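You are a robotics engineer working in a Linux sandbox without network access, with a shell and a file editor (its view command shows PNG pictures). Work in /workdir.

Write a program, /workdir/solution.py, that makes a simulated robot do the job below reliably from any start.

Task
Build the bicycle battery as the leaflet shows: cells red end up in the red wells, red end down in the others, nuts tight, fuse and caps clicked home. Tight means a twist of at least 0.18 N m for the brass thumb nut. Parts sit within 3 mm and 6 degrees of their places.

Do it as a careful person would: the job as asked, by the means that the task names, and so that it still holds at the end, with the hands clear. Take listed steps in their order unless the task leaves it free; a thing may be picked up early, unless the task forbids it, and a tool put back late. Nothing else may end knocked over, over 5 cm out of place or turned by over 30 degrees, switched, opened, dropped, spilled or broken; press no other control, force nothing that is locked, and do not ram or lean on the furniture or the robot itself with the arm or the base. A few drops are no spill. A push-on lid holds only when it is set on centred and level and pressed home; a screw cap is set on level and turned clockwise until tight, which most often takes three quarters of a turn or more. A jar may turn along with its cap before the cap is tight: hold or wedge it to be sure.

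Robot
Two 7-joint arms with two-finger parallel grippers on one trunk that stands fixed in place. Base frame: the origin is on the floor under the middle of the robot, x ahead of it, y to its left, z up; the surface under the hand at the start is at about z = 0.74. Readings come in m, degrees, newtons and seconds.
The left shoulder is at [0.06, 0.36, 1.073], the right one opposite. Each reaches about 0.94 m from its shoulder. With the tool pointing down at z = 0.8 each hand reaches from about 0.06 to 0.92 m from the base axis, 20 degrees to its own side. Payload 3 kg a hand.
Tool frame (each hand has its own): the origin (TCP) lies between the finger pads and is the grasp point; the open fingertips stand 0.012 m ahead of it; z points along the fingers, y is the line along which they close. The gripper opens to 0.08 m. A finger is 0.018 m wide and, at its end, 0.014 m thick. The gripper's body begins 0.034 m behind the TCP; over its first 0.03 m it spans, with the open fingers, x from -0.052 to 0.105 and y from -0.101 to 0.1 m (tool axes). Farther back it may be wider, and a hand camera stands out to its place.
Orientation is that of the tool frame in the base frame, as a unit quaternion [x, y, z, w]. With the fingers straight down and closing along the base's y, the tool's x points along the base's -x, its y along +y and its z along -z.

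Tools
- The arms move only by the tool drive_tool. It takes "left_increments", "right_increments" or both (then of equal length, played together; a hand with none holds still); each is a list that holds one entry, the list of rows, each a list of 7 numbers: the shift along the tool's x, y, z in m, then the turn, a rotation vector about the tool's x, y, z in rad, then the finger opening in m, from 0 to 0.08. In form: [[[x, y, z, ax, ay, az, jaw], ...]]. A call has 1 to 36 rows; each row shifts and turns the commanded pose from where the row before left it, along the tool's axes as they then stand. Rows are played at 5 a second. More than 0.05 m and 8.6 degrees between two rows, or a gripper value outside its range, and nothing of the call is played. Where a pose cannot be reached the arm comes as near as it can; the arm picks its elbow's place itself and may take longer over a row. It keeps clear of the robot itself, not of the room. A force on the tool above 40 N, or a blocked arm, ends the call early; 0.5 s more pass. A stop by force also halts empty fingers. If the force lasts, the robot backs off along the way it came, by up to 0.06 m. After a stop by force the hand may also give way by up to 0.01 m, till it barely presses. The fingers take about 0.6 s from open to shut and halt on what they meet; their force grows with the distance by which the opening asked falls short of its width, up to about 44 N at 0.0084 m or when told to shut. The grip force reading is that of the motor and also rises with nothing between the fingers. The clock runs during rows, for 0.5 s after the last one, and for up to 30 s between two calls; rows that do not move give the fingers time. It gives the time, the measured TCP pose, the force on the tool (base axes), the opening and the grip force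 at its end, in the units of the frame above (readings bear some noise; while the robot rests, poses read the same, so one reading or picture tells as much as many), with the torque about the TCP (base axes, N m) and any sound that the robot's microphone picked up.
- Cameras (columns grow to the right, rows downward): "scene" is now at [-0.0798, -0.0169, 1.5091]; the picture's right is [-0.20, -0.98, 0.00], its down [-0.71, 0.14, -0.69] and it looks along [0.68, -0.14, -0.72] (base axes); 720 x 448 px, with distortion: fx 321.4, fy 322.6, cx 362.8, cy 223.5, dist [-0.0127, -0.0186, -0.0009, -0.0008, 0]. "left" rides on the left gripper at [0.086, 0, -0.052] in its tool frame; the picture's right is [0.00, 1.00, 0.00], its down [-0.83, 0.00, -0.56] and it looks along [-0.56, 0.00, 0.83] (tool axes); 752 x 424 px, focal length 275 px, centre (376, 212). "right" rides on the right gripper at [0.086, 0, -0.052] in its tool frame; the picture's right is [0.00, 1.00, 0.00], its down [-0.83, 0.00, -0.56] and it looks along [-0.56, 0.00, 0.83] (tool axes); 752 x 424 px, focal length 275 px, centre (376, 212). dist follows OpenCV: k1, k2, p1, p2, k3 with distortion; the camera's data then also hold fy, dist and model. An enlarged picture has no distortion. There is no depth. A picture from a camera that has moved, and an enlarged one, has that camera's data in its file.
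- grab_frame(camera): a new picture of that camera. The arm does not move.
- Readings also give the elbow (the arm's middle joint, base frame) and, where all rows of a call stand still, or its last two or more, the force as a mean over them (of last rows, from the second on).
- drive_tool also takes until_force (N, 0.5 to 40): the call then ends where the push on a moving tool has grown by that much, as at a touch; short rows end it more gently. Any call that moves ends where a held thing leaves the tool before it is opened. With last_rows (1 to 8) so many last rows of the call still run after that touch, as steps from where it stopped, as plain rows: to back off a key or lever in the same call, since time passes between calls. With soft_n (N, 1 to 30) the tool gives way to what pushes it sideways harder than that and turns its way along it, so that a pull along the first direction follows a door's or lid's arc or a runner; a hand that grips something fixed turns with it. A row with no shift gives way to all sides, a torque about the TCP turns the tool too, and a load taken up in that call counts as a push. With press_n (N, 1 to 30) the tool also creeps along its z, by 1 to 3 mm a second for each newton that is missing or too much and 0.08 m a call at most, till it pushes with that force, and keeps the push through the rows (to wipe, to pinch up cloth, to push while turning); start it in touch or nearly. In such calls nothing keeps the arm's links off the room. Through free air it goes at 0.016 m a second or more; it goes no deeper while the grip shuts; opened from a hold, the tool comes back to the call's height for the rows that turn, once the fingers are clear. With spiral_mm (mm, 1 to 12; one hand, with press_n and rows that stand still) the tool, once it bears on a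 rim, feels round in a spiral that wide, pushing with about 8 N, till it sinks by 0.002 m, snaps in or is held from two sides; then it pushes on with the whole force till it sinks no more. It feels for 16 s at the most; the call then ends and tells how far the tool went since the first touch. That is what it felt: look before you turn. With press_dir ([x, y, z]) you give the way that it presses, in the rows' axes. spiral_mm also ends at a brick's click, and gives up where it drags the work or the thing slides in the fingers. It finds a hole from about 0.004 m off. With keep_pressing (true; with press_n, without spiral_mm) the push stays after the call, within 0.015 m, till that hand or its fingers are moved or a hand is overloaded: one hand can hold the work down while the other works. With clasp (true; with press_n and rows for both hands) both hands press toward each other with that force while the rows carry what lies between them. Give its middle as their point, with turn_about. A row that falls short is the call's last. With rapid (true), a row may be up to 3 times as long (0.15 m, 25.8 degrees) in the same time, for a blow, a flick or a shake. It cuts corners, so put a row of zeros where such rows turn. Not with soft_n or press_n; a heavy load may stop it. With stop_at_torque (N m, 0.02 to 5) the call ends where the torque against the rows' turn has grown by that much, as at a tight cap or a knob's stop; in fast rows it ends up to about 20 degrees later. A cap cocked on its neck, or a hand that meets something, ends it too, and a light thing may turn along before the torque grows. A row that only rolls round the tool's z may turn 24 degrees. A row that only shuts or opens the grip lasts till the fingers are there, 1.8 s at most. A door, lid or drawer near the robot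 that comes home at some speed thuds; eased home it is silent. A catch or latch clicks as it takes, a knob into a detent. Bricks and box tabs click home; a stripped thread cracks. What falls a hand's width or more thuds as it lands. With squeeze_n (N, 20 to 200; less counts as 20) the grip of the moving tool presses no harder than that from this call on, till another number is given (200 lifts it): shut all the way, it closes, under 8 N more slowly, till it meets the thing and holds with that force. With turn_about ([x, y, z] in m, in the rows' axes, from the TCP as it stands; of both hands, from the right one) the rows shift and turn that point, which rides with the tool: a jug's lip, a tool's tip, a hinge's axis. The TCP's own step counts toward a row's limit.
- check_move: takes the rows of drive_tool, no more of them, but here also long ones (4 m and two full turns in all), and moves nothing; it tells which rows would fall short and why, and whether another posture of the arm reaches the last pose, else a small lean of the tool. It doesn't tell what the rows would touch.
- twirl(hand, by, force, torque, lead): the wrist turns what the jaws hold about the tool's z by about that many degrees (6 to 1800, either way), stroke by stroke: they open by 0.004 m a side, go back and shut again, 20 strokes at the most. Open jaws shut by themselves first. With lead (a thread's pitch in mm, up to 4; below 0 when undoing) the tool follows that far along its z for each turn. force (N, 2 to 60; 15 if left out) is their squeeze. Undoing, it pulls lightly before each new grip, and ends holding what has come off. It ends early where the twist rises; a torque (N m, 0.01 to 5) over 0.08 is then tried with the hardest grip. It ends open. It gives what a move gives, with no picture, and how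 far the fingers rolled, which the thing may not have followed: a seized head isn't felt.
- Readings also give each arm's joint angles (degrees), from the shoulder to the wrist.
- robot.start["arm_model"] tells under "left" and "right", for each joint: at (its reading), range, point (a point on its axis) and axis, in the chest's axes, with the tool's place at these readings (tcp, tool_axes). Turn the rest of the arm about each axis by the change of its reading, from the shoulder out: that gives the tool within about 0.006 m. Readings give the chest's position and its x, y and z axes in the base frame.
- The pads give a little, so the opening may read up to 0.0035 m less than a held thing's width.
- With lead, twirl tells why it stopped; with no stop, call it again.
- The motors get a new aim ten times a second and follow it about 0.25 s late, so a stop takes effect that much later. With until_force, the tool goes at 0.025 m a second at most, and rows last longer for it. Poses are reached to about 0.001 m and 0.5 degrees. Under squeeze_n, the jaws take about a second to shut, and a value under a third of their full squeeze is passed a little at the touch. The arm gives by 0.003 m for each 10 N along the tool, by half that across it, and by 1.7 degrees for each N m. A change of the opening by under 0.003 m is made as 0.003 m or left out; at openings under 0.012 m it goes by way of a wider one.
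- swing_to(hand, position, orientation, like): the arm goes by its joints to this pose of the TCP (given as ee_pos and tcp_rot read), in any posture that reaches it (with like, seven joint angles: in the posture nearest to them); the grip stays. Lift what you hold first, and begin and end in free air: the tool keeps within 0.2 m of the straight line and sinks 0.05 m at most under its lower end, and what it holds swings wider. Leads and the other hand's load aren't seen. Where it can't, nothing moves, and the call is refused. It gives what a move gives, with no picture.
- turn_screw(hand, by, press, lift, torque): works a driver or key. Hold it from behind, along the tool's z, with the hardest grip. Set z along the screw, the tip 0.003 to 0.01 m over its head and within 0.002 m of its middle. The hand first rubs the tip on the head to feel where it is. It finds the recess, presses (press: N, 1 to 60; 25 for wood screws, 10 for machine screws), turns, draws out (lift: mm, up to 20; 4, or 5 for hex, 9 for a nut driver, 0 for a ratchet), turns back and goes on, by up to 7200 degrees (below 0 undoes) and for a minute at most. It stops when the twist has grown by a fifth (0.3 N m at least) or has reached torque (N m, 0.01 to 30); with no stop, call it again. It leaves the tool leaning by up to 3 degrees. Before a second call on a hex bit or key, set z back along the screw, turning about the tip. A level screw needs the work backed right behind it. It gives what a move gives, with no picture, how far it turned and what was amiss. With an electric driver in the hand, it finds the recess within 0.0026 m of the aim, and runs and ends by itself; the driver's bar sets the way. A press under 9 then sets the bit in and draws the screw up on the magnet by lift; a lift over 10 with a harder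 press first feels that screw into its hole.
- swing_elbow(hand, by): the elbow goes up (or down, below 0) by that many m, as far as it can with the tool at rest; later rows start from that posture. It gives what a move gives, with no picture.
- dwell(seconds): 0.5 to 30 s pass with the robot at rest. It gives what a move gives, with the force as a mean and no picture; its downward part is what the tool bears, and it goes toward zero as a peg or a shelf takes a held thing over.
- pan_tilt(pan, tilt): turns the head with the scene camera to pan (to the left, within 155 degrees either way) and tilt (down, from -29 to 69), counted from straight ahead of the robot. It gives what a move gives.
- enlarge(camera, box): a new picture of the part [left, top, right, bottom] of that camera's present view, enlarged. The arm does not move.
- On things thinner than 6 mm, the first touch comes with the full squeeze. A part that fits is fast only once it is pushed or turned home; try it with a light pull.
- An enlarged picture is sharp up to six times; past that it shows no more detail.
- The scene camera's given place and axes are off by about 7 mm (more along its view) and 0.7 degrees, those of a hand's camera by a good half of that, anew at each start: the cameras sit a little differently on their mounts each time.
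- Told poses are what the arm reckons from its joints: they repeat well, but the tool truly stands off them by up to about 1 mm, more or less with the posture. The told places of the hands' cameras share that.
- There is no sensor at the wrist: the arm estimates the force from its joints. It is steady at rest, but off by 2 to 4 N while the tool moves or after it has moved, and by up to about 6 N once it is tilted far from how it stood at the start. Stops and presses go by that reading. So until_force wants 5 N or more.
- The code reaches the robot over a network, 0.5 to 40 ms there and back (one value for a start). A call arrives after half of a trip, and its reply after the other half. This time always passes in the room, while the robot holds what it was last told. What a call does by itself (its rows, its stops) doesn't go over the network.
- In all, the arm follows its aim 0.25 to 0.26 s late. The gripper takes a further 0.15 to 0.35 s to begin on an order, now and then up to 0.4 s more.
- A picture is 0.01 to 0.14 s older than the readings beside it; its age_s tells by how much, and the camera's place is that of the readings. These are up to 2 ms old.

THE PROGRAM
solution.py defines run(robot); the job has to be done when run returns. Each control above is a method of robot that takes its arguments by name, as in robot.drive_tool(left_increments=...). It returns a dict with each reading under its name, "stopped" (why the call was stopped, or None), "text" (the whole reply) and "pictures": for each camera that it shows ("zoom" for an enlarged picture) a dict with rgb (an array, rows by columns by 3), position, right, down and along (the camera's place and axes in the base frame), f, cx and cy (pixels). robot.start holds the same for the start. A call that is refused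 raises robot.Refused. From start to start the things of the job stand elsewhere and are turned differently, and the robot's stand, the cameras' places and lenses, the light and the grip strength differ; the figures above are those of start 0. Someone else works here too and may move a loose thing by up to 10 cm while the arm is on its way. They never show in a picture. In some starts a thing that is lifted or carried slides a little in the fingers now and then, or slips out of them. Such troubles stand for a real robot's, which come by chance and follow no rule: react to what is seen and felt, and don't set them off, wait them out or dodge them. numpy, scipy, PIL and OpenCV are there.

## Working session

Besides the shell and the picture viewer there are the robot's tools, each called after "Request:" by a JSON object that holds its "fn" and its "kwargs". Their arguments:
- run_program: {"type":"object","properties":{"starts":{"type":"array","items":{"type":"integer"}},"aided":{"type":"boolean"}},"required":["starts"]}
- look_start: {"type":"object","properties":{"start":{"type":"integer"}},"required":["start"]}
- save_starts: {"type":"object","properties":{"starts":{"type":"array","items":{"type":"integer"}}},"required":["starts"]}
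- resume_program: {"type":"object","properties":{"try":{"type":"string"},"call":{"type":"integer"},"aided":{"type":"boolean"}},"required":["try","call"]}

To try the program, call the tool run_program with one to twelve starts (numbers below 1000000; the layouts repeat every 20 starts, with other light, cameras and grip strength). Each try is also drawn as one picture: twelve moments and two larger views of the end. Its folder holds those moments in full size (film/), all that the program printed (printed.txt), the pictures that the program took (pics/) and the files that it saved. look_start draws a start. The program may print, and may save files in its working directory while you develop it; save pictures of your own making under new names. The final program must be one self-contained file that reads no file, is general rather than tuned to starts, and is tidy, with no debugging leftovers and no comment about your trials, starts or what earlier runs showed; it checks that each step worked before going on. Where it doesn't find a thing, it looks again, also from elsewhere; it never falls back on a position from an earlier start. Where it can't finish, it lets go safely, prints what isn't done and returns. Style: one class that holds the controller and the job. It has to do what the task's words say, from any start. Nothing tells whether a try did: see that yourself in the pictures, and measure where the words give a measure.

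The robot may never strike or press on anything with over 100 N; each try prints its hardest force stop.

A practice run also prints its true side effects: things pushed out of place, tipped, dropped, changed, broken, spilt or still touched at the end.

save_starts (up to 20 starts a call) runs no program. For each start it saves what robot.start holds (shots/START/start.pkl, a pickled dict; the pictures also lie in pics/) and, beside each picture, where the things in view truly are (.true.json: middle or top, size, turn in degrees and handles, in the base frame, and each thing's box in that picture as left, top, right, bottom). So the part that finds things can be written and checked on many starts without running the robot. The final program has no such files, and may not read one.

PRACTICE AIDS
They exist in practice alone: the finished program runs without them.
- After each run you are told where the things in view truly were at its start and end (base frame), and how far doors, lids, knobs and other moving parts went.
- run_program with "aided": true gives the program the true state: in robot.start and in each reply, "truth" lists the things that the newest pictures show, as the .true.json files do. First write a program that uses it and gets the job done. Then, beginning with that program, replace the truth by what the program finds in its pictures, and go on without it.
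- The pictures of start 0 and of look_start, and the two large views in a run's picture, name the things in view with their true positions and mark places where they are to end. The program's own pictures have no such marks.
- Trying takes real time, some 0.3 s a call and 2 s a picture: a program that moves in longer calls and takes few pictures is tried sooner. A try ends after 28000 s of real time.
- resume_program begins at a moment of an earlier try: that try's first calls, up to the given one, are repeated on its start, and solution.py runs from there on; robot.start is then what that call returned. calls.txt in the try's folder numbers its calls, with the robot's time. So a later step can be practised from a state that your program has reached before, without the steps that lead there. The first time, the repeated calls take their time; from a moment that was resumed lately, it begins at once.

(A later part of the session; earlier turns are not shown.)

```bash
cd /workdir && for r in runs/042_start1* runs/046_start1*; do echo "== $r"; awk '/GRASP fuse/{p=1} /DONE fuse/{p=0} p' $r/log.txt | grep -E "INSERT|plug_in|find_on_seat|press|heard|TOOK" | head -12 | sed -E 's/^ +//; s/ok=(True|False) //; s/stopped in.*//; s/T=\[[^]]*\]//; s/rot=\[[^]]*\]//; s/r=\[[^]]*\]$//' | cut -c1-150; done
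```

```text
== runs/042_start123
[729s c474] INSERT fuse [0. 0.] cost 9.1 lift 3.9 slant 45 held [-10.1    0.42   7.01]
fit#258 plug_in v224 s=0.93 n=132 d=[ 0.03  0.27 -0.09] 
>> ['heard: snap']
play c486 plug_in left {'until_force': 18} z=846.4 err=[ 0.14 -0.27 17.16]  F=[-0.6, 2.0, -0.5]  jaw=17.9/33N 
fit#259 find_on_seat v225 s=0.79 n=72 d=[0.18 0.23 0.55] 
fit#260 find_on_seat v225 s=0.44 n=91 d=[-0.07  0.29  0.09] 
== runs/042_start124
== runs/042_start125
== runs/042_start126
[648s c424] INSERT fuse [0. 0.] cost 0.8 lift 0.0 slant 0 held [ 0.35 -0.    2.21]
fit#253 plug_in v182 s=0.99 n=134 d=[-0.32 -0.24 -0.25] 
play c436 plug_in right {'until_force': 18} z=853.3 err=[ 0.93  0.18 19.7 ]  F=[-0.8, 1.5, 1.5]  jaw=18.2/28N 
fit#254 plug_in v183 s=0.77 n=100 d=[-0.97  0.47  1.11] 
play c442 plug_in right {'until_force': 18} z=852.4 err=[ 0.17  0.97 18.8 ]  F=[1.4, 0.6, 3.8]  jaw=18.2/28N 
fit#255 find_on_seat v184 s=0.58 n=93 d=[-0.93  0.14  1.6 ] 
fit#256 find_on_seat v184 s=0.58 n=93 d=[-0.95 -0.01 -1.5 ] 
fit#257 find_on_seat v184 s=0.29 n=103 d=[2.36 0.85 0.49] 
fit#258 find_on_seat v184 s=0.94 n=96 d=[-1.29  1.68 -0.47] 
fit#259 find_on_seat v184 s=0.95 n=110 d=[ 0.46  1.03 -0.19] 
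fit#260 find_on_seat v184 s=0.26 n=111 d=[0.44 0.1  0.1 ] 
play c448 press right {'until_force': 24} z=862.2 err=[ 2.3  4.9 25.8]  F=[-3.0, 2.8, 6.9]  jaw=0.0/21N 
== runs/042_start127
[597s c371] INSERT fuse [0. 0.] cost 5.7 lift 3.4 slant 45 held [-9.77 -0.09  7.23]
fit#225 plug_in v143 s=0.98 n=130 d=[ 0.01 -0.07 -0.07] 
play c381 plug_in left {'until_force': 18} z=848.2 err=[ 0.28 -0.04 18.57]  F=[-0.8, -0.2, 0.3]  jaw=17.8/36N 
fit#226 find_on_seat v144 s=0.65 n=85 d=[0.07 0.02 2.69] 
fit#227 find_on_seat v144 s=0.81 n=93 d=[ 0.02  0.24 -0.1 ] 
>> ['heard: snap']
play c387 press left {'until_force': 24} z=859.2 err=[ 0.34 -1.02 22.8 ]  F=[-0.6, 1.0, 4.8]  jaw=0.0/27N 
fit#230 find_on_seat v146 s=1.00 n=85 d=[-0.03 -0.17  1.12] 
fit#231 find_on_seat v146 s=1.00 n=85 d=[-0.04 -0.11 -2.09] 
== runs/042_start128
[697s c428] INSERT fuse [0. 0.] cost 5.4 lift 3.3 slant 45 held [-10.08   0.03   7.7 ]
fit#261 plug_in v167 s=0.93 n=156 d=[-0.29  0.46 -0.25] 
play c441 plug_in left {'until_force': 18} z=849.5 err=[ 0.4  -0.54 19.81]  F=[-0.9, -0.2, -1.0]  jaw=17.7/39N 
fit#262 plug_in v168 s=0.71 n=114 d=[-0.21  1.01 -0.  ] 
play c448 plug_in left {'until_force': 18} z=847.4 err=[ 1.12  0.01 17.71]  F=[-1.5, -1.2, -0.6]  jaw=17.7/39N 
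fit#263 find_on_seat v169 s=0.78 n=72 d=[-0.07  0.56  1.31] 
fit#264 find_on_seat v169 s=0.78 n=72 d=[-0.11  0.55 -1.96] 
>> ['heard: snap']
play c456 press left {'until_force': 24} z=858.7 err=[ 2.14  0.15 22.3 ]  F=[-2.7, 0.2, 2.4]  jaw=0.0/30N 
fit#267 find_on_seat v171 s=0.93 n=84 d=[0.37 0.44 0.47] 
fit#268 find_on_seat v171 s=0.99 n=84 d=[ 0.36  0.42 -2.67] 
== runs/042_start129
[654s c387] INSERT fuse [0. 0.] cost 8.3 lift 4.2 slant 45 held [-10.75  -0.12   7.19]
fit#225 plug_in v157 s=0.93 n=158 d=[ 0.05 -0.59  0.2 ] 
play c399 plug_in right {'until_force': 18} z=849.7 err=[ 0.07  1.19 20.79]  F=[-0.3, -0.3, -0.8]  jaw=17.9/36N 
fit#226 plug_in v158 s=0.61 n=118 d=[ 0.16 -0.88  1.26] 
play c406 plug_in right {'until_force': 18} z=848.1 err=[-0.24  0.09 19.19]  F=[0.2, 0.1, 0.9]  jaw=17.9/36N 
fit#227 find_on_seat v159 s=0.53 n=76 d=[ 0.15 -0.57  0.37] 
fit#228 find_on_seat v159 s=0.88 n=92 d=[ 0.26 -0.62  0.16] 
>> ['heard: snap']
play c414 press right {'until_force': 24} z=858.9 err=[ 3.46 -0.16 22.5 ]  F=[-0.5, -1.7, 0.6]  jaw=0.0/30N 
fit#231 find_on_seat v161 s=1.00 n=86 d=[0.3  0.22 1.19] 
fit#232 find_on_seat v161 s=1.00 n=86 d=[ 0.24  0.23 -2.02] 
== runs/042_start130
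[730s c443] INSERT fuse [0. 0.] cost 7.5 lift 3.7 slant 45 held [-10.38   0.05   7.46]
fit#246 plug_in v205 s=0.97 n=114 d=[ 0.19 -0.31 -0.18] 
>> ['heard: snap']
play c457 plug_in right {'until_force': 18} z=846.6 err=[ 0.56  0.47 17.06]  F=[0.1, 1.6, -0.1]  jaw=17.6/31N 
fit#247 find_on_seat v206 s=0.88 n=76 d=[-0.34 -0.44  0.19] 
fit#248 find_on_seat v206 s=0.40 n=86 d=[ 0.08 -0.38 -0.26] 
== runs/042_start131
[754s c431] INSERT fuse [0. 0.] cost 0.3 lift 0.0 slant 0 held [-0.36 -0.08  2.06]
fit#255 plug_in v165 s=0.89 n=139 d=[-0.04 -0.12  0.25] 
play c440 plug_in right {'until_force': 18} z=852.1 err=[-0.04 -0.21 17.15]  F=[0.3, -1.7, 0.1]  jaw=18.0/35N 
fit#256 find_on_seat v166 s=0.59 n=83 d=[-0.13 -0.37  0.9 ] 
fit#257 find_on_seat v166 s=0.59 n=86 d=[-0.23 -0.4  -2.26] 
fit#258 find_on_seat v166 s=0.44 n=106 d=[-1.23  0.66  0.23] 
fit#259 find_on_seat v166 s=0.93 n=99 d=[-1.08 -0.95 -0.57] 
fit#260 find_on_seat v166 s=0.35 n=98 d=[-0.63 -2.04 -0.18] 
fit#261 find_on_seat v166 s=0.32 n=105 d=[ 0.15 -1.93 -0.38] 
>> ['heard: snap']
play c446 press right {'until_force': 24} z=859.1 err=[ 1.12  0.4  22.7 ]  F=[-0.5, 0.5, 2.6]  jaw=0.0/26N 
fit#264 find_on_seat v168 s=0.86 n=85 d=[-0.14  0.33  0.52] 
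== runs/042_start132
[626s c386] INSERT fuse [0. 0.] cost 6.9 lift 3.4 slant 45 held [-10.54   0.08   7.88]
fit#220 plug_in v161 s=0.98 n=114 d=[0.23 0.07 0.12] 
play c398 plug_in right {'until_force': 18} z=850.1 err=[ 0.74  0.52 20.61]  F=[-0.1, 0.7, 1.0]  jaw=17.8/36N 
fit#221 plug_in v162 s=0.64 n=132 d=[-0.38 -0.58  0.42] 
play c404 plug_in right {'until_force': 18} z=849.5 err=[ 0.24 -0.14 20.01]  F=[1.2, 1.0, -0.6]  jaw=17.8/36N 
fit#222 plug_in v163 s=0.10 n=134 d=[-0.64 -0.65 -0.33] 
play c411 plug_in right {'until_force': 18} z=848.4 err=[ 0.05 -0.3  18.91]  F=[0.4, 1.1, -1.1]  jaw=17.8/36N 
fit#223 find_on_seat v164 s=0.60 n=77 d=[-0.49 -0.24  0.14] 
fit#224 find_on_seat v164 s=0.92 n=85 d=[-0.58 -0.19 -0.69] 
>> ['heard: snap', 'stops so far: 1, the hardest at 40 N']
play c417 press right {'until_force': 24} z=859.3 err=[ 0.89 -1.22 22.9 ]  F=[0.1, 0.5, 0.3]  jaw=0.0/0N 
fit#227 find_on_seat v166 s=0.79 n=82 d=[ 1.11  1.03 -0.14] 
== runs/042_start133
[588s c364] INSERT fuse [0. 0.] cost 6.2 lift 3.4 slant 45 held [-10.17  -0.12   7.38]
fit#239 plug_in v143 s=1.00 n=154 d=[ 0.02 -0.08  0.46] 
play c376 plug_in right {'until_force': 18} z=851.1 err=[ 0.67  0.3  21.59]  F=[3.0, -0.3, 0.7]  jaw=17.8/39N 
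fit#240 plug_in v144 s=0.29 n=156 d=[-0.16 -0.14  0.47] 
play c383 plug_in right {'until_force': 18} z=848.5 err=[ 0.74  0.16 18.99]  F=[0.8, 0.2, 0.0]  jaw=17.8/39N 
fit#241 find_on_seat v145 s=0.43 n=76 d=[-0.4   0.11 -0.04] 
fit#242 find_on_seat v145 s=0.81 n=84 d=[-0.54  0.34 -0.36] 
>> ['heard: snap']
play c389 press right {'until_force': 24} z=858.9 err=[ 0.2   0.85 22.5 ]  F=[2.4, -1.0, 4.1]  jaw=0.0/31N 
fit#245 find_on_seat v147 s=0.74 n=66 d=[-0.15  0.13 -0.32] 
fit#246 find_on_seat v147 s=0.41 n=98 d=[-0.24  0.32  0.34] 
fit#247 find_on_seat v147 s=0.25 n=107 d=[ 1.94  0.14 -0.61] 
== runs/042_start134
[650s c399] INSERT fuse [0. 0.] cost 0.7 lift 0.0 slant 0 held [-0.22  0.28  1.96]
fit#342 plug_in v160 s=0.95 n=100 d=[-0.24  0.    0.12] 
play c407 plug_in right {'until_force': 18} z=852.0 err=[ 0.49  0.25 18.65]  F=[-1.6, -0.4, 0.2]  jaw=4.3/30N 
fit#343 find_on_seat v161 s=0.91 n=85 d=[-0.3   0.14  2.71] 
fit#344 find_on_seat v161 s=0.92 n=85 d=[-0.44  0.15 -0.41] 
>> ['heard: snap']
play c413 press right {'until_force': 24} z=858.9 err=[-0.11  0.82 22.5 ]  F=[-0.9, -0.8, 5.4]  jaw=0.0/21N 
fit#347 find_on_seat v163 s=0.99 n=85 d=[ 0.27  0.72 -0.05] 
fit#348 find_on_seat v163 s=0.99 n=85 d=[ 0.26  0.64 -3.25] 
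== runs/046_start135
[604s c387] INSERT fuse [0. 0.] cost 0.6 lift 0.0 slant 0 held [ 0.16 -0.    3.69]
fit#241 plug_in v161 s=0.78 n=143 d=[-0.   -0.03  0.17] 
play c399 plug_in right {'until_force': 18} z=853.2 err=[ 0.65  1.44 18.22]  F=[0.7, 0.4, 0.5]  jaw=18.2/28N 
fit#242 find_on_seat v162 s=0.52 n=85 d=[ 0.18 -0.01  1.4 ] 
fit#243 find_on_seat v162 s=0.90 n=107 d=[0.63 0.47 2.4 ] 
play c407 press right {'until_force': 24} z=862.2 err=[ 2.18  4.75 25.8 ]  F=[0.0, -1.1, 3.7]  jaw=0.0/21N 
fit#246 find_on_seat v164 s=0.49 n=85 d=[0.3  0.55 2.42] 
fit#247 find_on_seat v164 s=0.52 n=89 d=[ 0.34  0.42 -0.75] 
fit#248 find_on_seat v164 s=0.25 n=114 d=[ 0.76 -1.35  1.29] 
fit#249 find_on_seat v164 s=0.98 n=97 d=[ 1.44  0.21 -0.57] 
fit#250 find_on_seat v164 s=0.99 n=96 d=[-0.29  1.03 -0.62] 
fit#251 find_on_seat v164 s=0.23 n=109 d=[-0.53 -0.05 -0.01] 
== runs/046_start136
[556s c362] INSERT fuse [0. 0.] cost 5.9 lift 3.8 slant 45 held [-10.37   0.03   7.19]
fit#239 plug_in v140 s=0.94 n=156 d=[-0.16 -0.09  0.2 ] 
play c374 plug_in right {'until_force': 18} z=849.4 err=[-0.23  0.24 20.26]  F=[-1.7, -2.4, 0.8]  jaw=18.0/24N 
fit#240 plug_in v141 s=0.57 n=138 d=[ 0.12 -0.36  0.33] 
play c381 plug_in right {'until_force': 18} z=849.4 err=[ 0.39 -0.2  20.26]  F=[-3.0, 0.0, 0.8]  jaw=18.0/24N 
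fit#241 plug_in v142 s=0.62 n=136 d=[ 0.13 -0.87  0.74] 
play c388 plug_in right {'until_force': 18} z=848.3 err=[ 0.18 -0.09 19.16]  F=[-0.8, 1.8, -0.4]  jaw=18.0/24N 
fit#242 find_on_seat v143 s=0.80 n=85 d=[ 0.15 -1.51  2.54] 
fit#243 find_on_seat v143 s=0.80 n=85 d=[ 0.11 -1.51 -0.73] 
>> ['heard: snap']
play c394 press right {'until_force': 24} z=859.0 err=[ 1.11  0.33 22.6 ]  F=[-1.7, 0.1, 2.6]  jaw=0.0/19N 
fit#246 find_on_seat v145 s=0.98 n=85 d=[0.25 0.6  0.44] 
== runs/046_start137
[644s c391] INSERT fuse [0. 0.] cost 6.2 lift 4.2 slant 45 held [-10.24  -0.35   6.65]
fit#204 plug_in v157 s=0.94 n=158 d=[0.4  0.12 0.04] 
play c403 plug_in left {'until_force': 18} z=848.0 err=[ 0.06  0.47 18.63]  F=[2.0, 0.3, 1.2]  jaw=17.7/34N 
fit#205 find_on_seat v158 s=0.74 n=92 d=[0.58 0.28 2.8 ] 
fit#206 find_on_seat v158 s=0.74 n=92 d=[ 0.59  0.32 -0.47] 
fit#207 find_on_seat v158 s=0.30 n=102 d=[-0.69  0.24  0.12] 
fit#208 find_on_seat v158 s=0.81 n=85 d=[-0.28  0.73 -1.16] 
fit#209 find_on_seat v158 s=0.79 n=92 d=[ 1.62  0.74 -1.01] 
fit#210 find_on_seat v158 s=0.46 n=100 d=[ 0.49  1.71 -0.18] 
>> ['heard: snap']
play c411 press left {'until_force': 24} z=858.9 err=[ 0.92 -0.99 22.5 ]  F=[1.4, 1.7, 1.4]  jaw=0.0/27N 
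fit#213 find_on_seat v160 s=0.85 n=86 d=[0.09 0.22 0.17] 
== runs/046_start138
[626s c374] INSERT fuse [0. 0.] cost 1.5 lift 0.0 slant 0 held [-0.07  0.    1.14]
fit#447 plug_in v142 s=0.92 n=136 d=[0.07 0.11 0.28] 
play c389 plug_in right {'until_force': 18} z=855.4 err=[ 1.02  0.2  20.91]  F=[-1.2, -0.5, 0.3]  jaw=17.9/42N 
fit#448 plug_in v143 s=0.82 n=116 d=[-0.24 -0.04  0.1 ] 
play c396 plug_in right {'until_force': 18} z=855.2 err=[ 1.13  0.75 20.71]  F=[-0.8, -1.3, 0.4]  jaw=17.9/42N 
fit#449 plug_in v144 s=0.32 n=116 d=[-0.59  0.05  0.01] 
play c401 plug_in right {'until_force': 18} z=854.9 err=[-0.05 -0.1  20.41]  F=[2.2, 0.8, -0.4]  jaw=17.9/42N 
fit#450 plug_in v145 s=0.33 n=114 d=[-1.71 -0.63  0.33] 
play c406 plug_in right {'until_force': 18} z=854.7 err=[ 0.35  0.21 20.21]  F=[-1.2, 0.0, 0.2]  jaw=17.9/42N 
fit#451 plug_in v146 s=0.34 n=113 d=[-1.36 -0.41  0.28] 
play c411 plug_in right {'until_force': 18} z=854.7 err=[ 0.66  0.32 20.21]  F=[-1.1, 0.1, -0.3]  jaw=17.9/42N 
fit#452 find_on_seat v147 s=0.48 n=63 d=[-1.62 -0.42 -0.7 ] 
== runs/046_start139
[595s c363] INSERT fuse [0. 0.] cost 7.4 lift 3.8 slant 45 held [-10.29  -0.17   7.33]
fit#377 plug_in v143 s=0.99 n=156 d=[-0.16  0.23  0.38] 
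play c373 plug_in left {'until_force': 18} z=848.9 err=[ 1.34 -0.43 19.61]  F=[0.1, -2.8, 0.8]  jaw=17.7/41N 
fit#378 find_on_seat v144 s=0.66 n=76 d=[-0.11  0.19  1.15] 
fit#379 find_on_seat v144 s=0.92 n=92 d=[-0.72  0.36  0.48] 
>> ['heard: snap']
play c379 press left {'until_force': 24} z=859.1 err=[ 0.58 -0.49 22.7 ]  F=[-1.0, -2.2, 2.4]  jaw=0.0/32N 
fit#382 find_on_seat v146 s=0.97 n=87 d=[-0.27 -0.48  0.23] 
fit#383 find_on_seat v146 s=0.45 n=99 d=[-0.31 -0.45  0.48] 
== runs/046_start140
[628s c380] INSERT fuse [0. 0.] cost 5.4 lift 3.4 slant 45 held [-9.76 -0.12  7.12]
fit#278 plug_in v143 s=0.95 n=152 d=[-0.16 -0.44 -0.08] 
play c392 plug_in left {'until_force': 18} z=850.2 err=[ 0.41 -0.61 20.62]  F=[-0.3, 3.1, 1.2]  jaw=17.7/38N 
fit#279 plug_in v144 s=0.36 n=136 d=[-0.22  0.31  0.39] 
play c399 plug_in left {'until_force': 18} z=848.6 err=[-0.13  0.54 19.02]  F=[0.5, 0.1, -0.8]  jaw=17.7/38N 
fit#280 find_on_seat v145 s=0.85 n=92 d=[0.39 0.58 1.84] 
fit#281 find_on_seat v145 s=0.48 n=108 d=[0.03 0.71 1.26] 
>> ['heard: snap']
play c410 press right {'until_force': 24} z=858.0 err=[ 0.49  0.7  21.6 ]  F=[0.2, -0.4, 3.8]  jaw=0.0/29N 
fit#284 find_on_seat v147 s=0.95 n=65 d=[-0.27  0.22 -0.47] 
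fit#285 find_on_seat v147 s=0.47 n=89 d=[-0.05  0.17 -0.08] 
== runs/046_start141
[735s c425] INSERT fuse [0. 0.] cost 6.5 lift 3.8 slant 45 held [-10.05   0.2    7.16]
fit#228 plug_in v185 s=1.00 n=132 d=[-0.2   0.11 -0.14] 
play c434 plug_in left {'until_force': 18} z=849.7 err=[ 1.06 -0.47 20.34]  F=[-1.2, 1.5, 3.2]  jaw=18.2/28N 
fit#229 plug_in v186 s=0.56 n=136 d=[-0.34  0.24  0.56] 
play c440 plug_in left {'until_force': 18} z=847.3 err=[ 0.4  -0.6  17.94]  F=[-0.7, 2.7, 0.6]  jaw=18.2/28N 
fit#230 find_on_seat v187 s=0.58 n=84 d=[-0.14  0.07  0.85] 
fit#231 find_on_seat v187 s=0.74 n=92 d=[-0.15  0.01 -0.4 ] 
fit#232 find_on_seat v187 s=0.30 n=103 d=[0.87 0.78 0.44] 
fit#233 find_on_seat v187 s=0.83 n=92 d=[ 0.58 -0.27 -1.27] 
fit#234 find_on_seat v187 s=0.85 n=92 d=[-0.86  0.99 -1.24] 
fit#235 find_on_seat v187 s=0.33 n=112 d=[-1.95 -0.49  1.28] 
>> ['heard: snap']
== runs/046_start142
[730s c435] INSERT fuse [0. 0.] cost 7.8 lift 3.5 slant 45 held [-10.06  -0.15   7.37]
fit#247 plug_in v176 s=0.96 n=154 d=[ 0.17 -0.02 -0.48] 
play c446 plug_in right {'until_force': 18} z=847.6 err=[ 0.5   0.29 18.08]  F=[1.5, 0.6, -1.3]  jaw=17.9/37N 
fit#248 find_on_seat v177 s=0.95 n=76 d=[-0.45 -0.24  0.75] 
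fit#249 find_on_seat v177 s=0.42 n=92 d=[-0.2  -0.17  0.11] 
>> ['heard: snap']
play c452 press right {'until_force': 24} z=858.9 err=[ 1.11  0.34 22.5 ]  F=[-0.2, 0.2, 2.3]  jaw=0.0/29N 
fit#252 find_on_seat v179 s=0.80 n=85 d=[-0.06  0.    0.95] 
fit#253 find_on_seat v179 s=0.80 n=85 d=[-0.12 -0.02 -2.25] 
== runs/046_start143
== runs/046_start144
[587s c369] INSERT fuse [0. 0.] cost 6.9 lift 4.0 slant 45 held [-10.97   0.     7.65]
fit#256 plug_in v143 s=0.95 n=132 d=[ 0.04 -0.11 -0.04] 
play c379 plug_in right {'until_force': 18} z=849.0 err=[ 0.97  0.32 19.85]  F=[0.3, 2.7, 1.8]  jaw=17.9/29N 
fit#257 plug_in v144 s=0.40 n=114 d=[-0.23 -0.01  0.12] 
play c384 plug_in right {'until_force': 18} z=848.9 err=[ 0.25  0.02 19.75]  F=[4.8, 2.9, 1.4]  jaw=17.9/29N 
fit#258 plug_in v145 s=0.30 n=114 d=[-0.24 -0.02  0.24] 
play c391 plug_in right {'until_force': 18} z=848.9 err=[ 1.06 -0.27 19.75]  F=[0.8, 0.2, 2.2]  jaw=17.9/29N 
fit#259 plug_in v146 s=0.29 n=112 d=[-0.55 -0.2   0.15] 
play c398 plug_in right {'until_force': 18} z=846.9 err=[-0.24 -0.19 17.75]  F=[4.8, -0.3, 0.3]  jaw=17.9/29N 
fit#260 find_on_seat v147 s=0.69 n=54 d=[-1.49 -1.14 -0.67] 
fit#261 find_on_seat v147 s=0.78 n=79 d=[-1.9  -0.88 -1.43] 
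>> ['heard: snap']
== runs/046_start145
[544s c355] INSERT fuse [0. 0.] cost 1.2 lift 0.0 slant 0 held [-0.08  0.    2.34]
fit#220 plug_in v140 s=0.95 n=144 d=[-0.22 -0.25  0.22] 
play c365 plug_in right {'until_force': 18} z=854.7 err=[ 0.37  0.39 20.29]  F=[-0.8, 2.5, 1.6]  jaw=18.0/44N 
fit#221 plug_in v141 s=0.58 n=109 d=[-0.83  0.56  1.05] 
play c372 plug_in right {'until_force': 18} z=854.5 err=[ 0.68  0.67 20.09]  F=[-0.3, 0.9, 1.8]  jaw=18.0/44N 
fit#222 plug_in v142 s=0.33 n=116 d=[-1.33 -0.63 -0.03] 
play c379 plug_in right {'until_force': 18} z=854.8 err=[ 0.88  0.7  20.39]  F=[0.2, 4.2, 1.9]  jaw=18.0/44N 
fit#223 plug_in v143 s=0.68 n=110 d=[-1.38 -0.03  1.16] 
play c386 plug_in right {'until_force': 18} z=853.1 err=[ 0.73  0.23 18.69]  F=[0.2, 3.6, 1.6]  jaw=18.0/45N 
fit#224 find_on_seat v144 s=0.78 n=86 d=[-0.75 -0.3   2.05] 
fit#225 find_on_seat v144 s=0.78 n=86 d=[-0.74 -0.38 -1.16] 
>> ['heard: snap']
== runs/046_start146
[624s c413] INSERT fuse [0. 0.] cost 0.8 lift 0.0 slant 0 held [-1.01  0.    2.32]
fit#254 plug_in v178 s=0.94 n=155 d=[-0.15 -0.18 -0.05] 
play c425 plug_in right {'until_force': 18} z=855.1 err=[ 1.1   0.48 20.52]  F=[2.4, 0.8, 1.2]  jaw=18.2/37N 
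fit#255 plug_in v179 s=0.62 n=111 d=[-0.73  0.42  1.  ] 
play c432 plug_in right {'until_force': 18} z=854.3 err=[-0.22  0.27 19.72]  F=[2.2, -2.2, -2.5]  jaw=18.2/38N 
fit#256 plug_in v180 s=0.38 n=113 d=[-0.99 -0.23 -0.2 ] 
play c439 plug_in right {'until_force': 18} z=853.2 err=[ 0.56  0.2  18.62]  F=[1.9, 0.1, -1.0]  jaw=18.2/37N 
fit#257 find_on_seat v181 s=0.78 n=86 d=[ 0.34 -0.42  2.17] 
fit#258 find_on_seat v181 s=0.78 n=86 d=[ 0.33 -0.5  -1.03] 
>> ['heard: snap']
play c445 press right {'until_force': 24} z=859.5 err=[ 1.25  0.65 23.1 ]  F=[1.9, 1.1, -0.2]  jaw=0.0/28N 
fit#261 find_on_seat v183 s=1.00 n=86 d=[ 0.15  0.23 -0.19] 
```

```bash
cd /workdir && cat dev/log.py && cat dev/oj.py | head -50 && grep -n -A6 "def in_bounds" src/*.py && grep -l "meet the other arm" runs/0[2-4]*/log.txt
```

```text
import pickle, sys, time, traceback, builtins
LOGF=open('log.txt','w')
def print(*a,**k):
    builtins.print(*a,file=LOGF,flush=True)
    if a and str(a[0]).startswith(('Not done','The battery is b','PART','CRASH')): builtins.print(*a)
np.set_printoptions(precision=2, suppress=True, linewidth=220)
LENS = np.array([[0, -0.8290, -0.5592, 86], [1, 0, 0, 0], [0, -0.5592, 0.8290, -52], [0, 0, 0, 1]])
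LOG={'views':[],'fits':[],'states':[]}; CALLS=[0]; QUIET=[False]
_fit=fit
def fit(views,shape,guess,spread,reach,bodies=(),axes=np.eye(4),mount_spread=None):
    r=_fit(views,shape,guess,spread,reach,bodies,axes,mount_spread)
    if not QUIET[0]:
        f=sys._getframe(1)
        while f.f_code.co_name in('locate','best_of','<listcomp>','<genexpr>') or f.f_code.co_name=='fit_mount': f=f.f_back
        LOG['fits'].append(dict(tag=f.f_code.co_name,views=[v.n for v in views],shape=[tuple(p) for p in shape],guess=guess,pose=r.pose,support=r.support,count=r.count,spread=tuple(spread),reach=reach,axes=axes,mount=views[0].mount,bodies=[(a,[tuple(p) for p in b]) for a,b in bodies]))
        d=twist(inv(guess)@r.pose)
        print(f"      fit#{len(LOG['fits'])-1} {f.f_code.co_name} v{views[-1].n} s={r.support:.2f} n={r.count} d={r.pose[:3,3]-guess[:3,3]} r={d[3:]}")
    return r
class Counting:
    def __init__(s,r): s.r=r; s.start=r.start; s.Refused=r.Refused; CALLS[0]=CALL0
    def __getattr__(s,n):
        def call(**k):
            CALLS[0]+=1
            try: return getattr(s.r,n)(**k)
            except s.Refused as e: print('   REFUSED',n,e); raise
        return call
KEEP=('mount','calibrated','out','base','wood','free','jaw')
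class Dev(Job):
    def p(s,*a): print(f"[{s.reading['time_s']:.0f}s c{CALLS[0]}]",*a)
    def picture(s,hand,window=None):
        v=super().picture(hand,window); v.n=len(LOG['views']); d=dict(v.__dict__)
        d['rgb']=cv2.imencode('.jpg',v.rgb.astype(np.uint8),[cv2.IMWRITE_JPEG_QUALITY,96,cv2.IMWRITE_JPEG_SAMPLING_FACTOR,cv2.IMWRITE_JPEG_SAMPLING_FACTOR_444])[1]; d['call']=CALLS[0]; d['tag']=sys._getframe(2).f_code.co_name
        LOG['views'].append(d); return v
    def note(s,reply):
        super().note(reply)
        t=[l for l in reply['text'].split('\n') if l and not l.startswith(('left_','right_','chest','head','time_s','right joints','left joints','stopped in row'))]
        if t: print('      >>',[l[:200] for l in t])
    def play(s,h,poses,**k):
        ok=super().play(h,poses,**k); f=sys._getframe(1)
        while f.f_code.co_name in('move','roll','set_jaw'): f=f.f_back
        if not ok or k: print(f"      play c{CALLS[0]} {f.f_code.co_name} {h} ok={ok} {k} z={s.tcp(h)[2,3]:.1f} err={s.tcp(h)[:3,3]-poses[-1][:3,3]} rot={twist(inv(poses[-1])@s.tcp(h))[3:]} F={s.reading[h+'_contact_force']} T={s.reading[h+'_ft_torque']} jaw={s.opening(h):.1f}/{s.reading[h+'_gripper_force']:.0f}N {str(s.reading['stopped'])[:90]}")
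        return ok
    def unwind(s,h):
        q=s.reading[h+'_joint angles']; c=CALLS[0]; super().unwind(h)
        if CALLS[0]>c: s.p('   swing',h,q,'->',s.reading[h+'_joint angles'])
    def identify(s):
        QUIET[0]=True; t=time.process_time()
        try: m=super().identify()
        finally: QUIET[0]=False
        s.p(f'identify {time.process_time()-t:.0f}s missing',dict(+m),'base',None if s.base is None else (s.base[:2,3],round(yaw_of(s.base),1)))
        print('      '+' '.join(f"{t.kind[:3]}{t.quality*100:.0f}({t.middle[0]:.0f},{t.middle[1]:.0f})" for t in s.things)); s.snap('identify'); return m
    def calibrate(s):
        super().calibrate(); s.p('calibrated',{h:np.r_[m[:3,3],twist(inv(LENS)@m)[3:]] for h,m in s.mount.items()}); s.snap('calibrated')
    def grasp(s,h,thing,grip):
        s.p('GRASP',thing.kind,h,'at',thing.middle,'tilt %.0f slant %.0f'%(tilt_of(thing.pose),slant_of(s.tcp(h))),'grip',twist(grip.tool)[:3],'q',np.round(s.reading[h+'_joint angles'])); super().grasp(h,thing,grip)
    def insert(s,way,step):
        s.p('INSERT',step[0],step[1][:2,3],'cost %.1f lift %.1f slant %.0f'%(way.cost,way.lift,slant_of(way.tool)),'held',(s.load.pose@at(z=HANDLING[step[0]].height))[:3,3]); super().insert(way,step)
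    def let_go(s):
        l=s.load
        if l: a=np.array(s.reading[l.hand+'_ft_torque'])
        super().let_go()
        if l and l.kind=='nut': print('      >> twist %.2f'%(a[2]-s.reading[l.hand+'_ft_torque'][2]),a-s.reading[l.hand+'_ft_torque'],'yaw %.1f'%yaw_of(s.base))
    def nudge(s,thing):
        s.snap('nudge'); s.p('NUDGE',thing.kind,thing.middle); r=super().nudge(thing); s.p('   nudged',r); return r
    def take(s):
        if any(t.spread is ASKEW for t in s.loose()) and 'holder'!=s.todo[0][0]!='board': s.p('STRAYS',[(round(t.quality,2),t.middle.round().tolist(),round(tilt_of(t.pose))) for t in s.loose() if t.spread is ASKEW]); s.snap('stray')
        super().take()
    def set_down(s,*a):
        s.p('SET DOWN',s.load.kind); super().set_down(*a); s.snap('set down')
    def confirm(s,h,step):
        super().confirm(h,step); s.p('DONE' if not s.load else 'TOOK BACK',step[0],len(s.built),'base',s.base[:2,3],round(yaw_of(s.base),1)); s.snap('done '+step[0])
    def snap(s,tag):
        st={k:getattr(s,k) for k in KEEP}; st.update(things=[(t.kind,t.pose,t.spread is ASKEW) for t in s.things],built=[[x is b for x in STEPS].index(True) for b in s.built],load=s.load and tuple(s.load))
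        import zlib
        LOG['states'].append((CALLS[0],tag,zlib.compress(pickle.dumps(st))))
    def restore(s,blob):
        import zlib,base64
        st=pickle.loads(zlib.decompress(base64.b64decode(blob)))
        for k in KEEP: setattr(s,k,st[k])
        s.things=[Thing(k,p,ASKEW if a else LEVEL) for k,p,a in st['things']]; s.built=[STEPS[i] for i in st['built']]; s.todo=[x for i,x in enumerate(STEPS) if i not in st['built']]
        s.load=st['load'] and Load(*st['load'])
        if abs(s.mount['left'][0,3])<20: s.mount={h:LENS@m for h,m in s.mount.items()}; s.calibrated=False
        first=[True]; survey=s.survey
        def skip():
            if first[0] and (s.loose() or s.load) and not RESURVEY: first[0]=False; s.mapped=True
            else: survey()
        s.survey=skip
TRIES=8; CALL0=0; STATE=None; RESURVEY=False; EXPERIMENT=None
def run(robot):
    j=Dev(Counting(robot)); t=time.time()
    if STATE: j.restore(STATE)
    try: EXPERIMENT(j) if EXPERIMENT else j.run()
    except Exception: print('CRASH',traceback.format_exc())
    finally: pickle.dump(LOG,open('log.pkl','wb')); j.p('END real %.0fs cpu %.0fs'%(time.time()-t,time.process_time()))
import sys; sys.argv=['x']; exec(open('/workdir/dev/lg.py').read())
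import time
def job(run,call=None,nsweeps=2):
    R=Run(run); c,tag,blob=[s for s in R.states if call is None or s[0]==call][-1]; st=pickle.loads(zlib.decompress(blob))
    j=Job.__new__(Job); j.__dict__.update({k:v for k,v in st.items() if k not in('things','built','load')})
    j.things=[Thing(k,p,ASKEW if a else LEVEL) for k,p,a in st['things']]; j.built=[STEPS[i] for i in st['built']]; j.todo=[x for i,x in enumerate(STEPS) if i not in st['built']]
    j.load=st['load'] and Load(*st['load']); j.balked=[]; j.doubts=[]
    start=pickle.load(open('/workdir/shots/0/start.pkl','rb')); j.arm={h:Arm(start['arm_model'][h],pose(1000*np.array(start['chest position']))) for h in HANDS}
    N=5 if int(run[:3])<26 else 7
    ns=[n for n,v in enumerate(R.views) if v['call']<=c and v['tag'] in('run','skip','EXPERIMENT')][-N*nsweeps:]
    j.sweeps=[[R.view(n,j.mount[R.views[n]['hand']]) for n in ns[i:i+N]] for i in range(0,len(ns),N)]
    return j
def show(j): print(' '.join(f"{t.kind[:3]}{t.quality*100:.0f}({t.middle[0]:.0f},{t.middle[1]:.0f},{t.middle[2]:.0f},t{tilt_of(t.pose):.0f})" for t in j.things))
def front(j,kind): j.todo=[x for x in j.todo if x[0]==kind]+[x for x in j.todo if x[0]!=kind]
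def plan(j,thing):
    t=time.time(); front(j,thing.kind); onward=j.seat_costs(); holds=grips(thing.kind)
    picks=list(j.ways_at(thing.pose,holds,j.terrain(thing),'take').items()); relay=not any(k in onward for k,_ in picks)
    if relay: j.relays(onward)
    tot=[w.cost+onward.get(k,np.inf) for k,w in picks]
    if not picks: return 'NO PICK'
    k,w=picks[np.argmin(tot)]
    return f"{len(picks)} picks, best {min(tot):.0f} {k} slant {slant_of(w.tool):.0f} lift {w.lift:.1f} {'relay' if relay else ''} {time.time()-t:.0f}s"
def labelim(top,i):
    pal={'table':(0,90,0),'green':(0,255,0),'dark':(30,30,30),'red':(255,0,0),'orange':(255,140,0),'wood':(140,90,40),'brass':None,'yellow':(255,255,0),'blue':(0,120,255),'white':(255,255,255),'grey':(140,140,140)}
    L=top.labels[i]; im=np.full(L.shape+(3,),(90,0,90),np.uint8)
    for n in ['grey','table','dark','green','red','wood','orange','blue','white','yellow']:
        im[L>>list(COLOURS).index(n)&1>0]=pal[n]
    return im
def crops(j,p,r=40,size=240):
    out=[]
    for views in j.sweeps:
        top=TopView(views)
        for i,v in list(enumerate(views))[1:]:
            u=v.project(np.array(p,float))
            if v.inside(u,10):
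                h=r*v.f/norm(v.camera[:3,3]-p); M=np.array([[size/2/h,0,size/2-u[0]*size/2/h],[0,size/2/h,size/2-u[1]*size/2/h]])
                out+=[cv2.warpAffine(u8(v),M,(size,size),flags=cv2.INTER_CUBIC),cv2.warpAffine(labelim(top,i),M,(size,size),flags=cv2.INTER_NEAREST)]
    return out
def tmap(j,c,r=200,marks=()):
    T=j.terrain(); h=np.maximum(T.height,j.wood*WOOD_TOP)-TABLE
    im=cv2.applyColorMap(np.uint8(np.clip(np.sqrt(np.maximum(h,0))*20,0,255)),cv2.COLORMAP_TURBO)[...,::-1].copy(); im[(h<=0)&~j.free]=90
    for m in marks: i,k=map_index(np.array(m,float)); cv2.circle(im,(int(k),int(i)),2,(255,255,255),-1)
    i,k=map_index(np.array(c,float)); n=r//2; im=np.pad(im,((n,n),(n,n),(0,0)))[i:i+2*n,k:k+2*n][::-1,::-1]
    return cv2.resize(im,(380,380),interpolation=cv2.INTER_NEAREST)
src/c_survey.py:7:def in_bounds(points):
src/c_survey.py-8-    """Whether points lie over the part of the table that is well away from the walls."""
src/c_survey.py-9-    return (points[..., 0] < 910) & (np.abs(points[..., 1]) < 550)
src/c_survey.py-10-
src/c_survey.py-11-
src/c_survey.py-12-def map_index(points):
src/c_survey.py-13-    """The row and column of the table's map under each point."""
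runs/026_start103/log.txt
runs/042_start123/log.txt
runs/046_start143/log.txt
```

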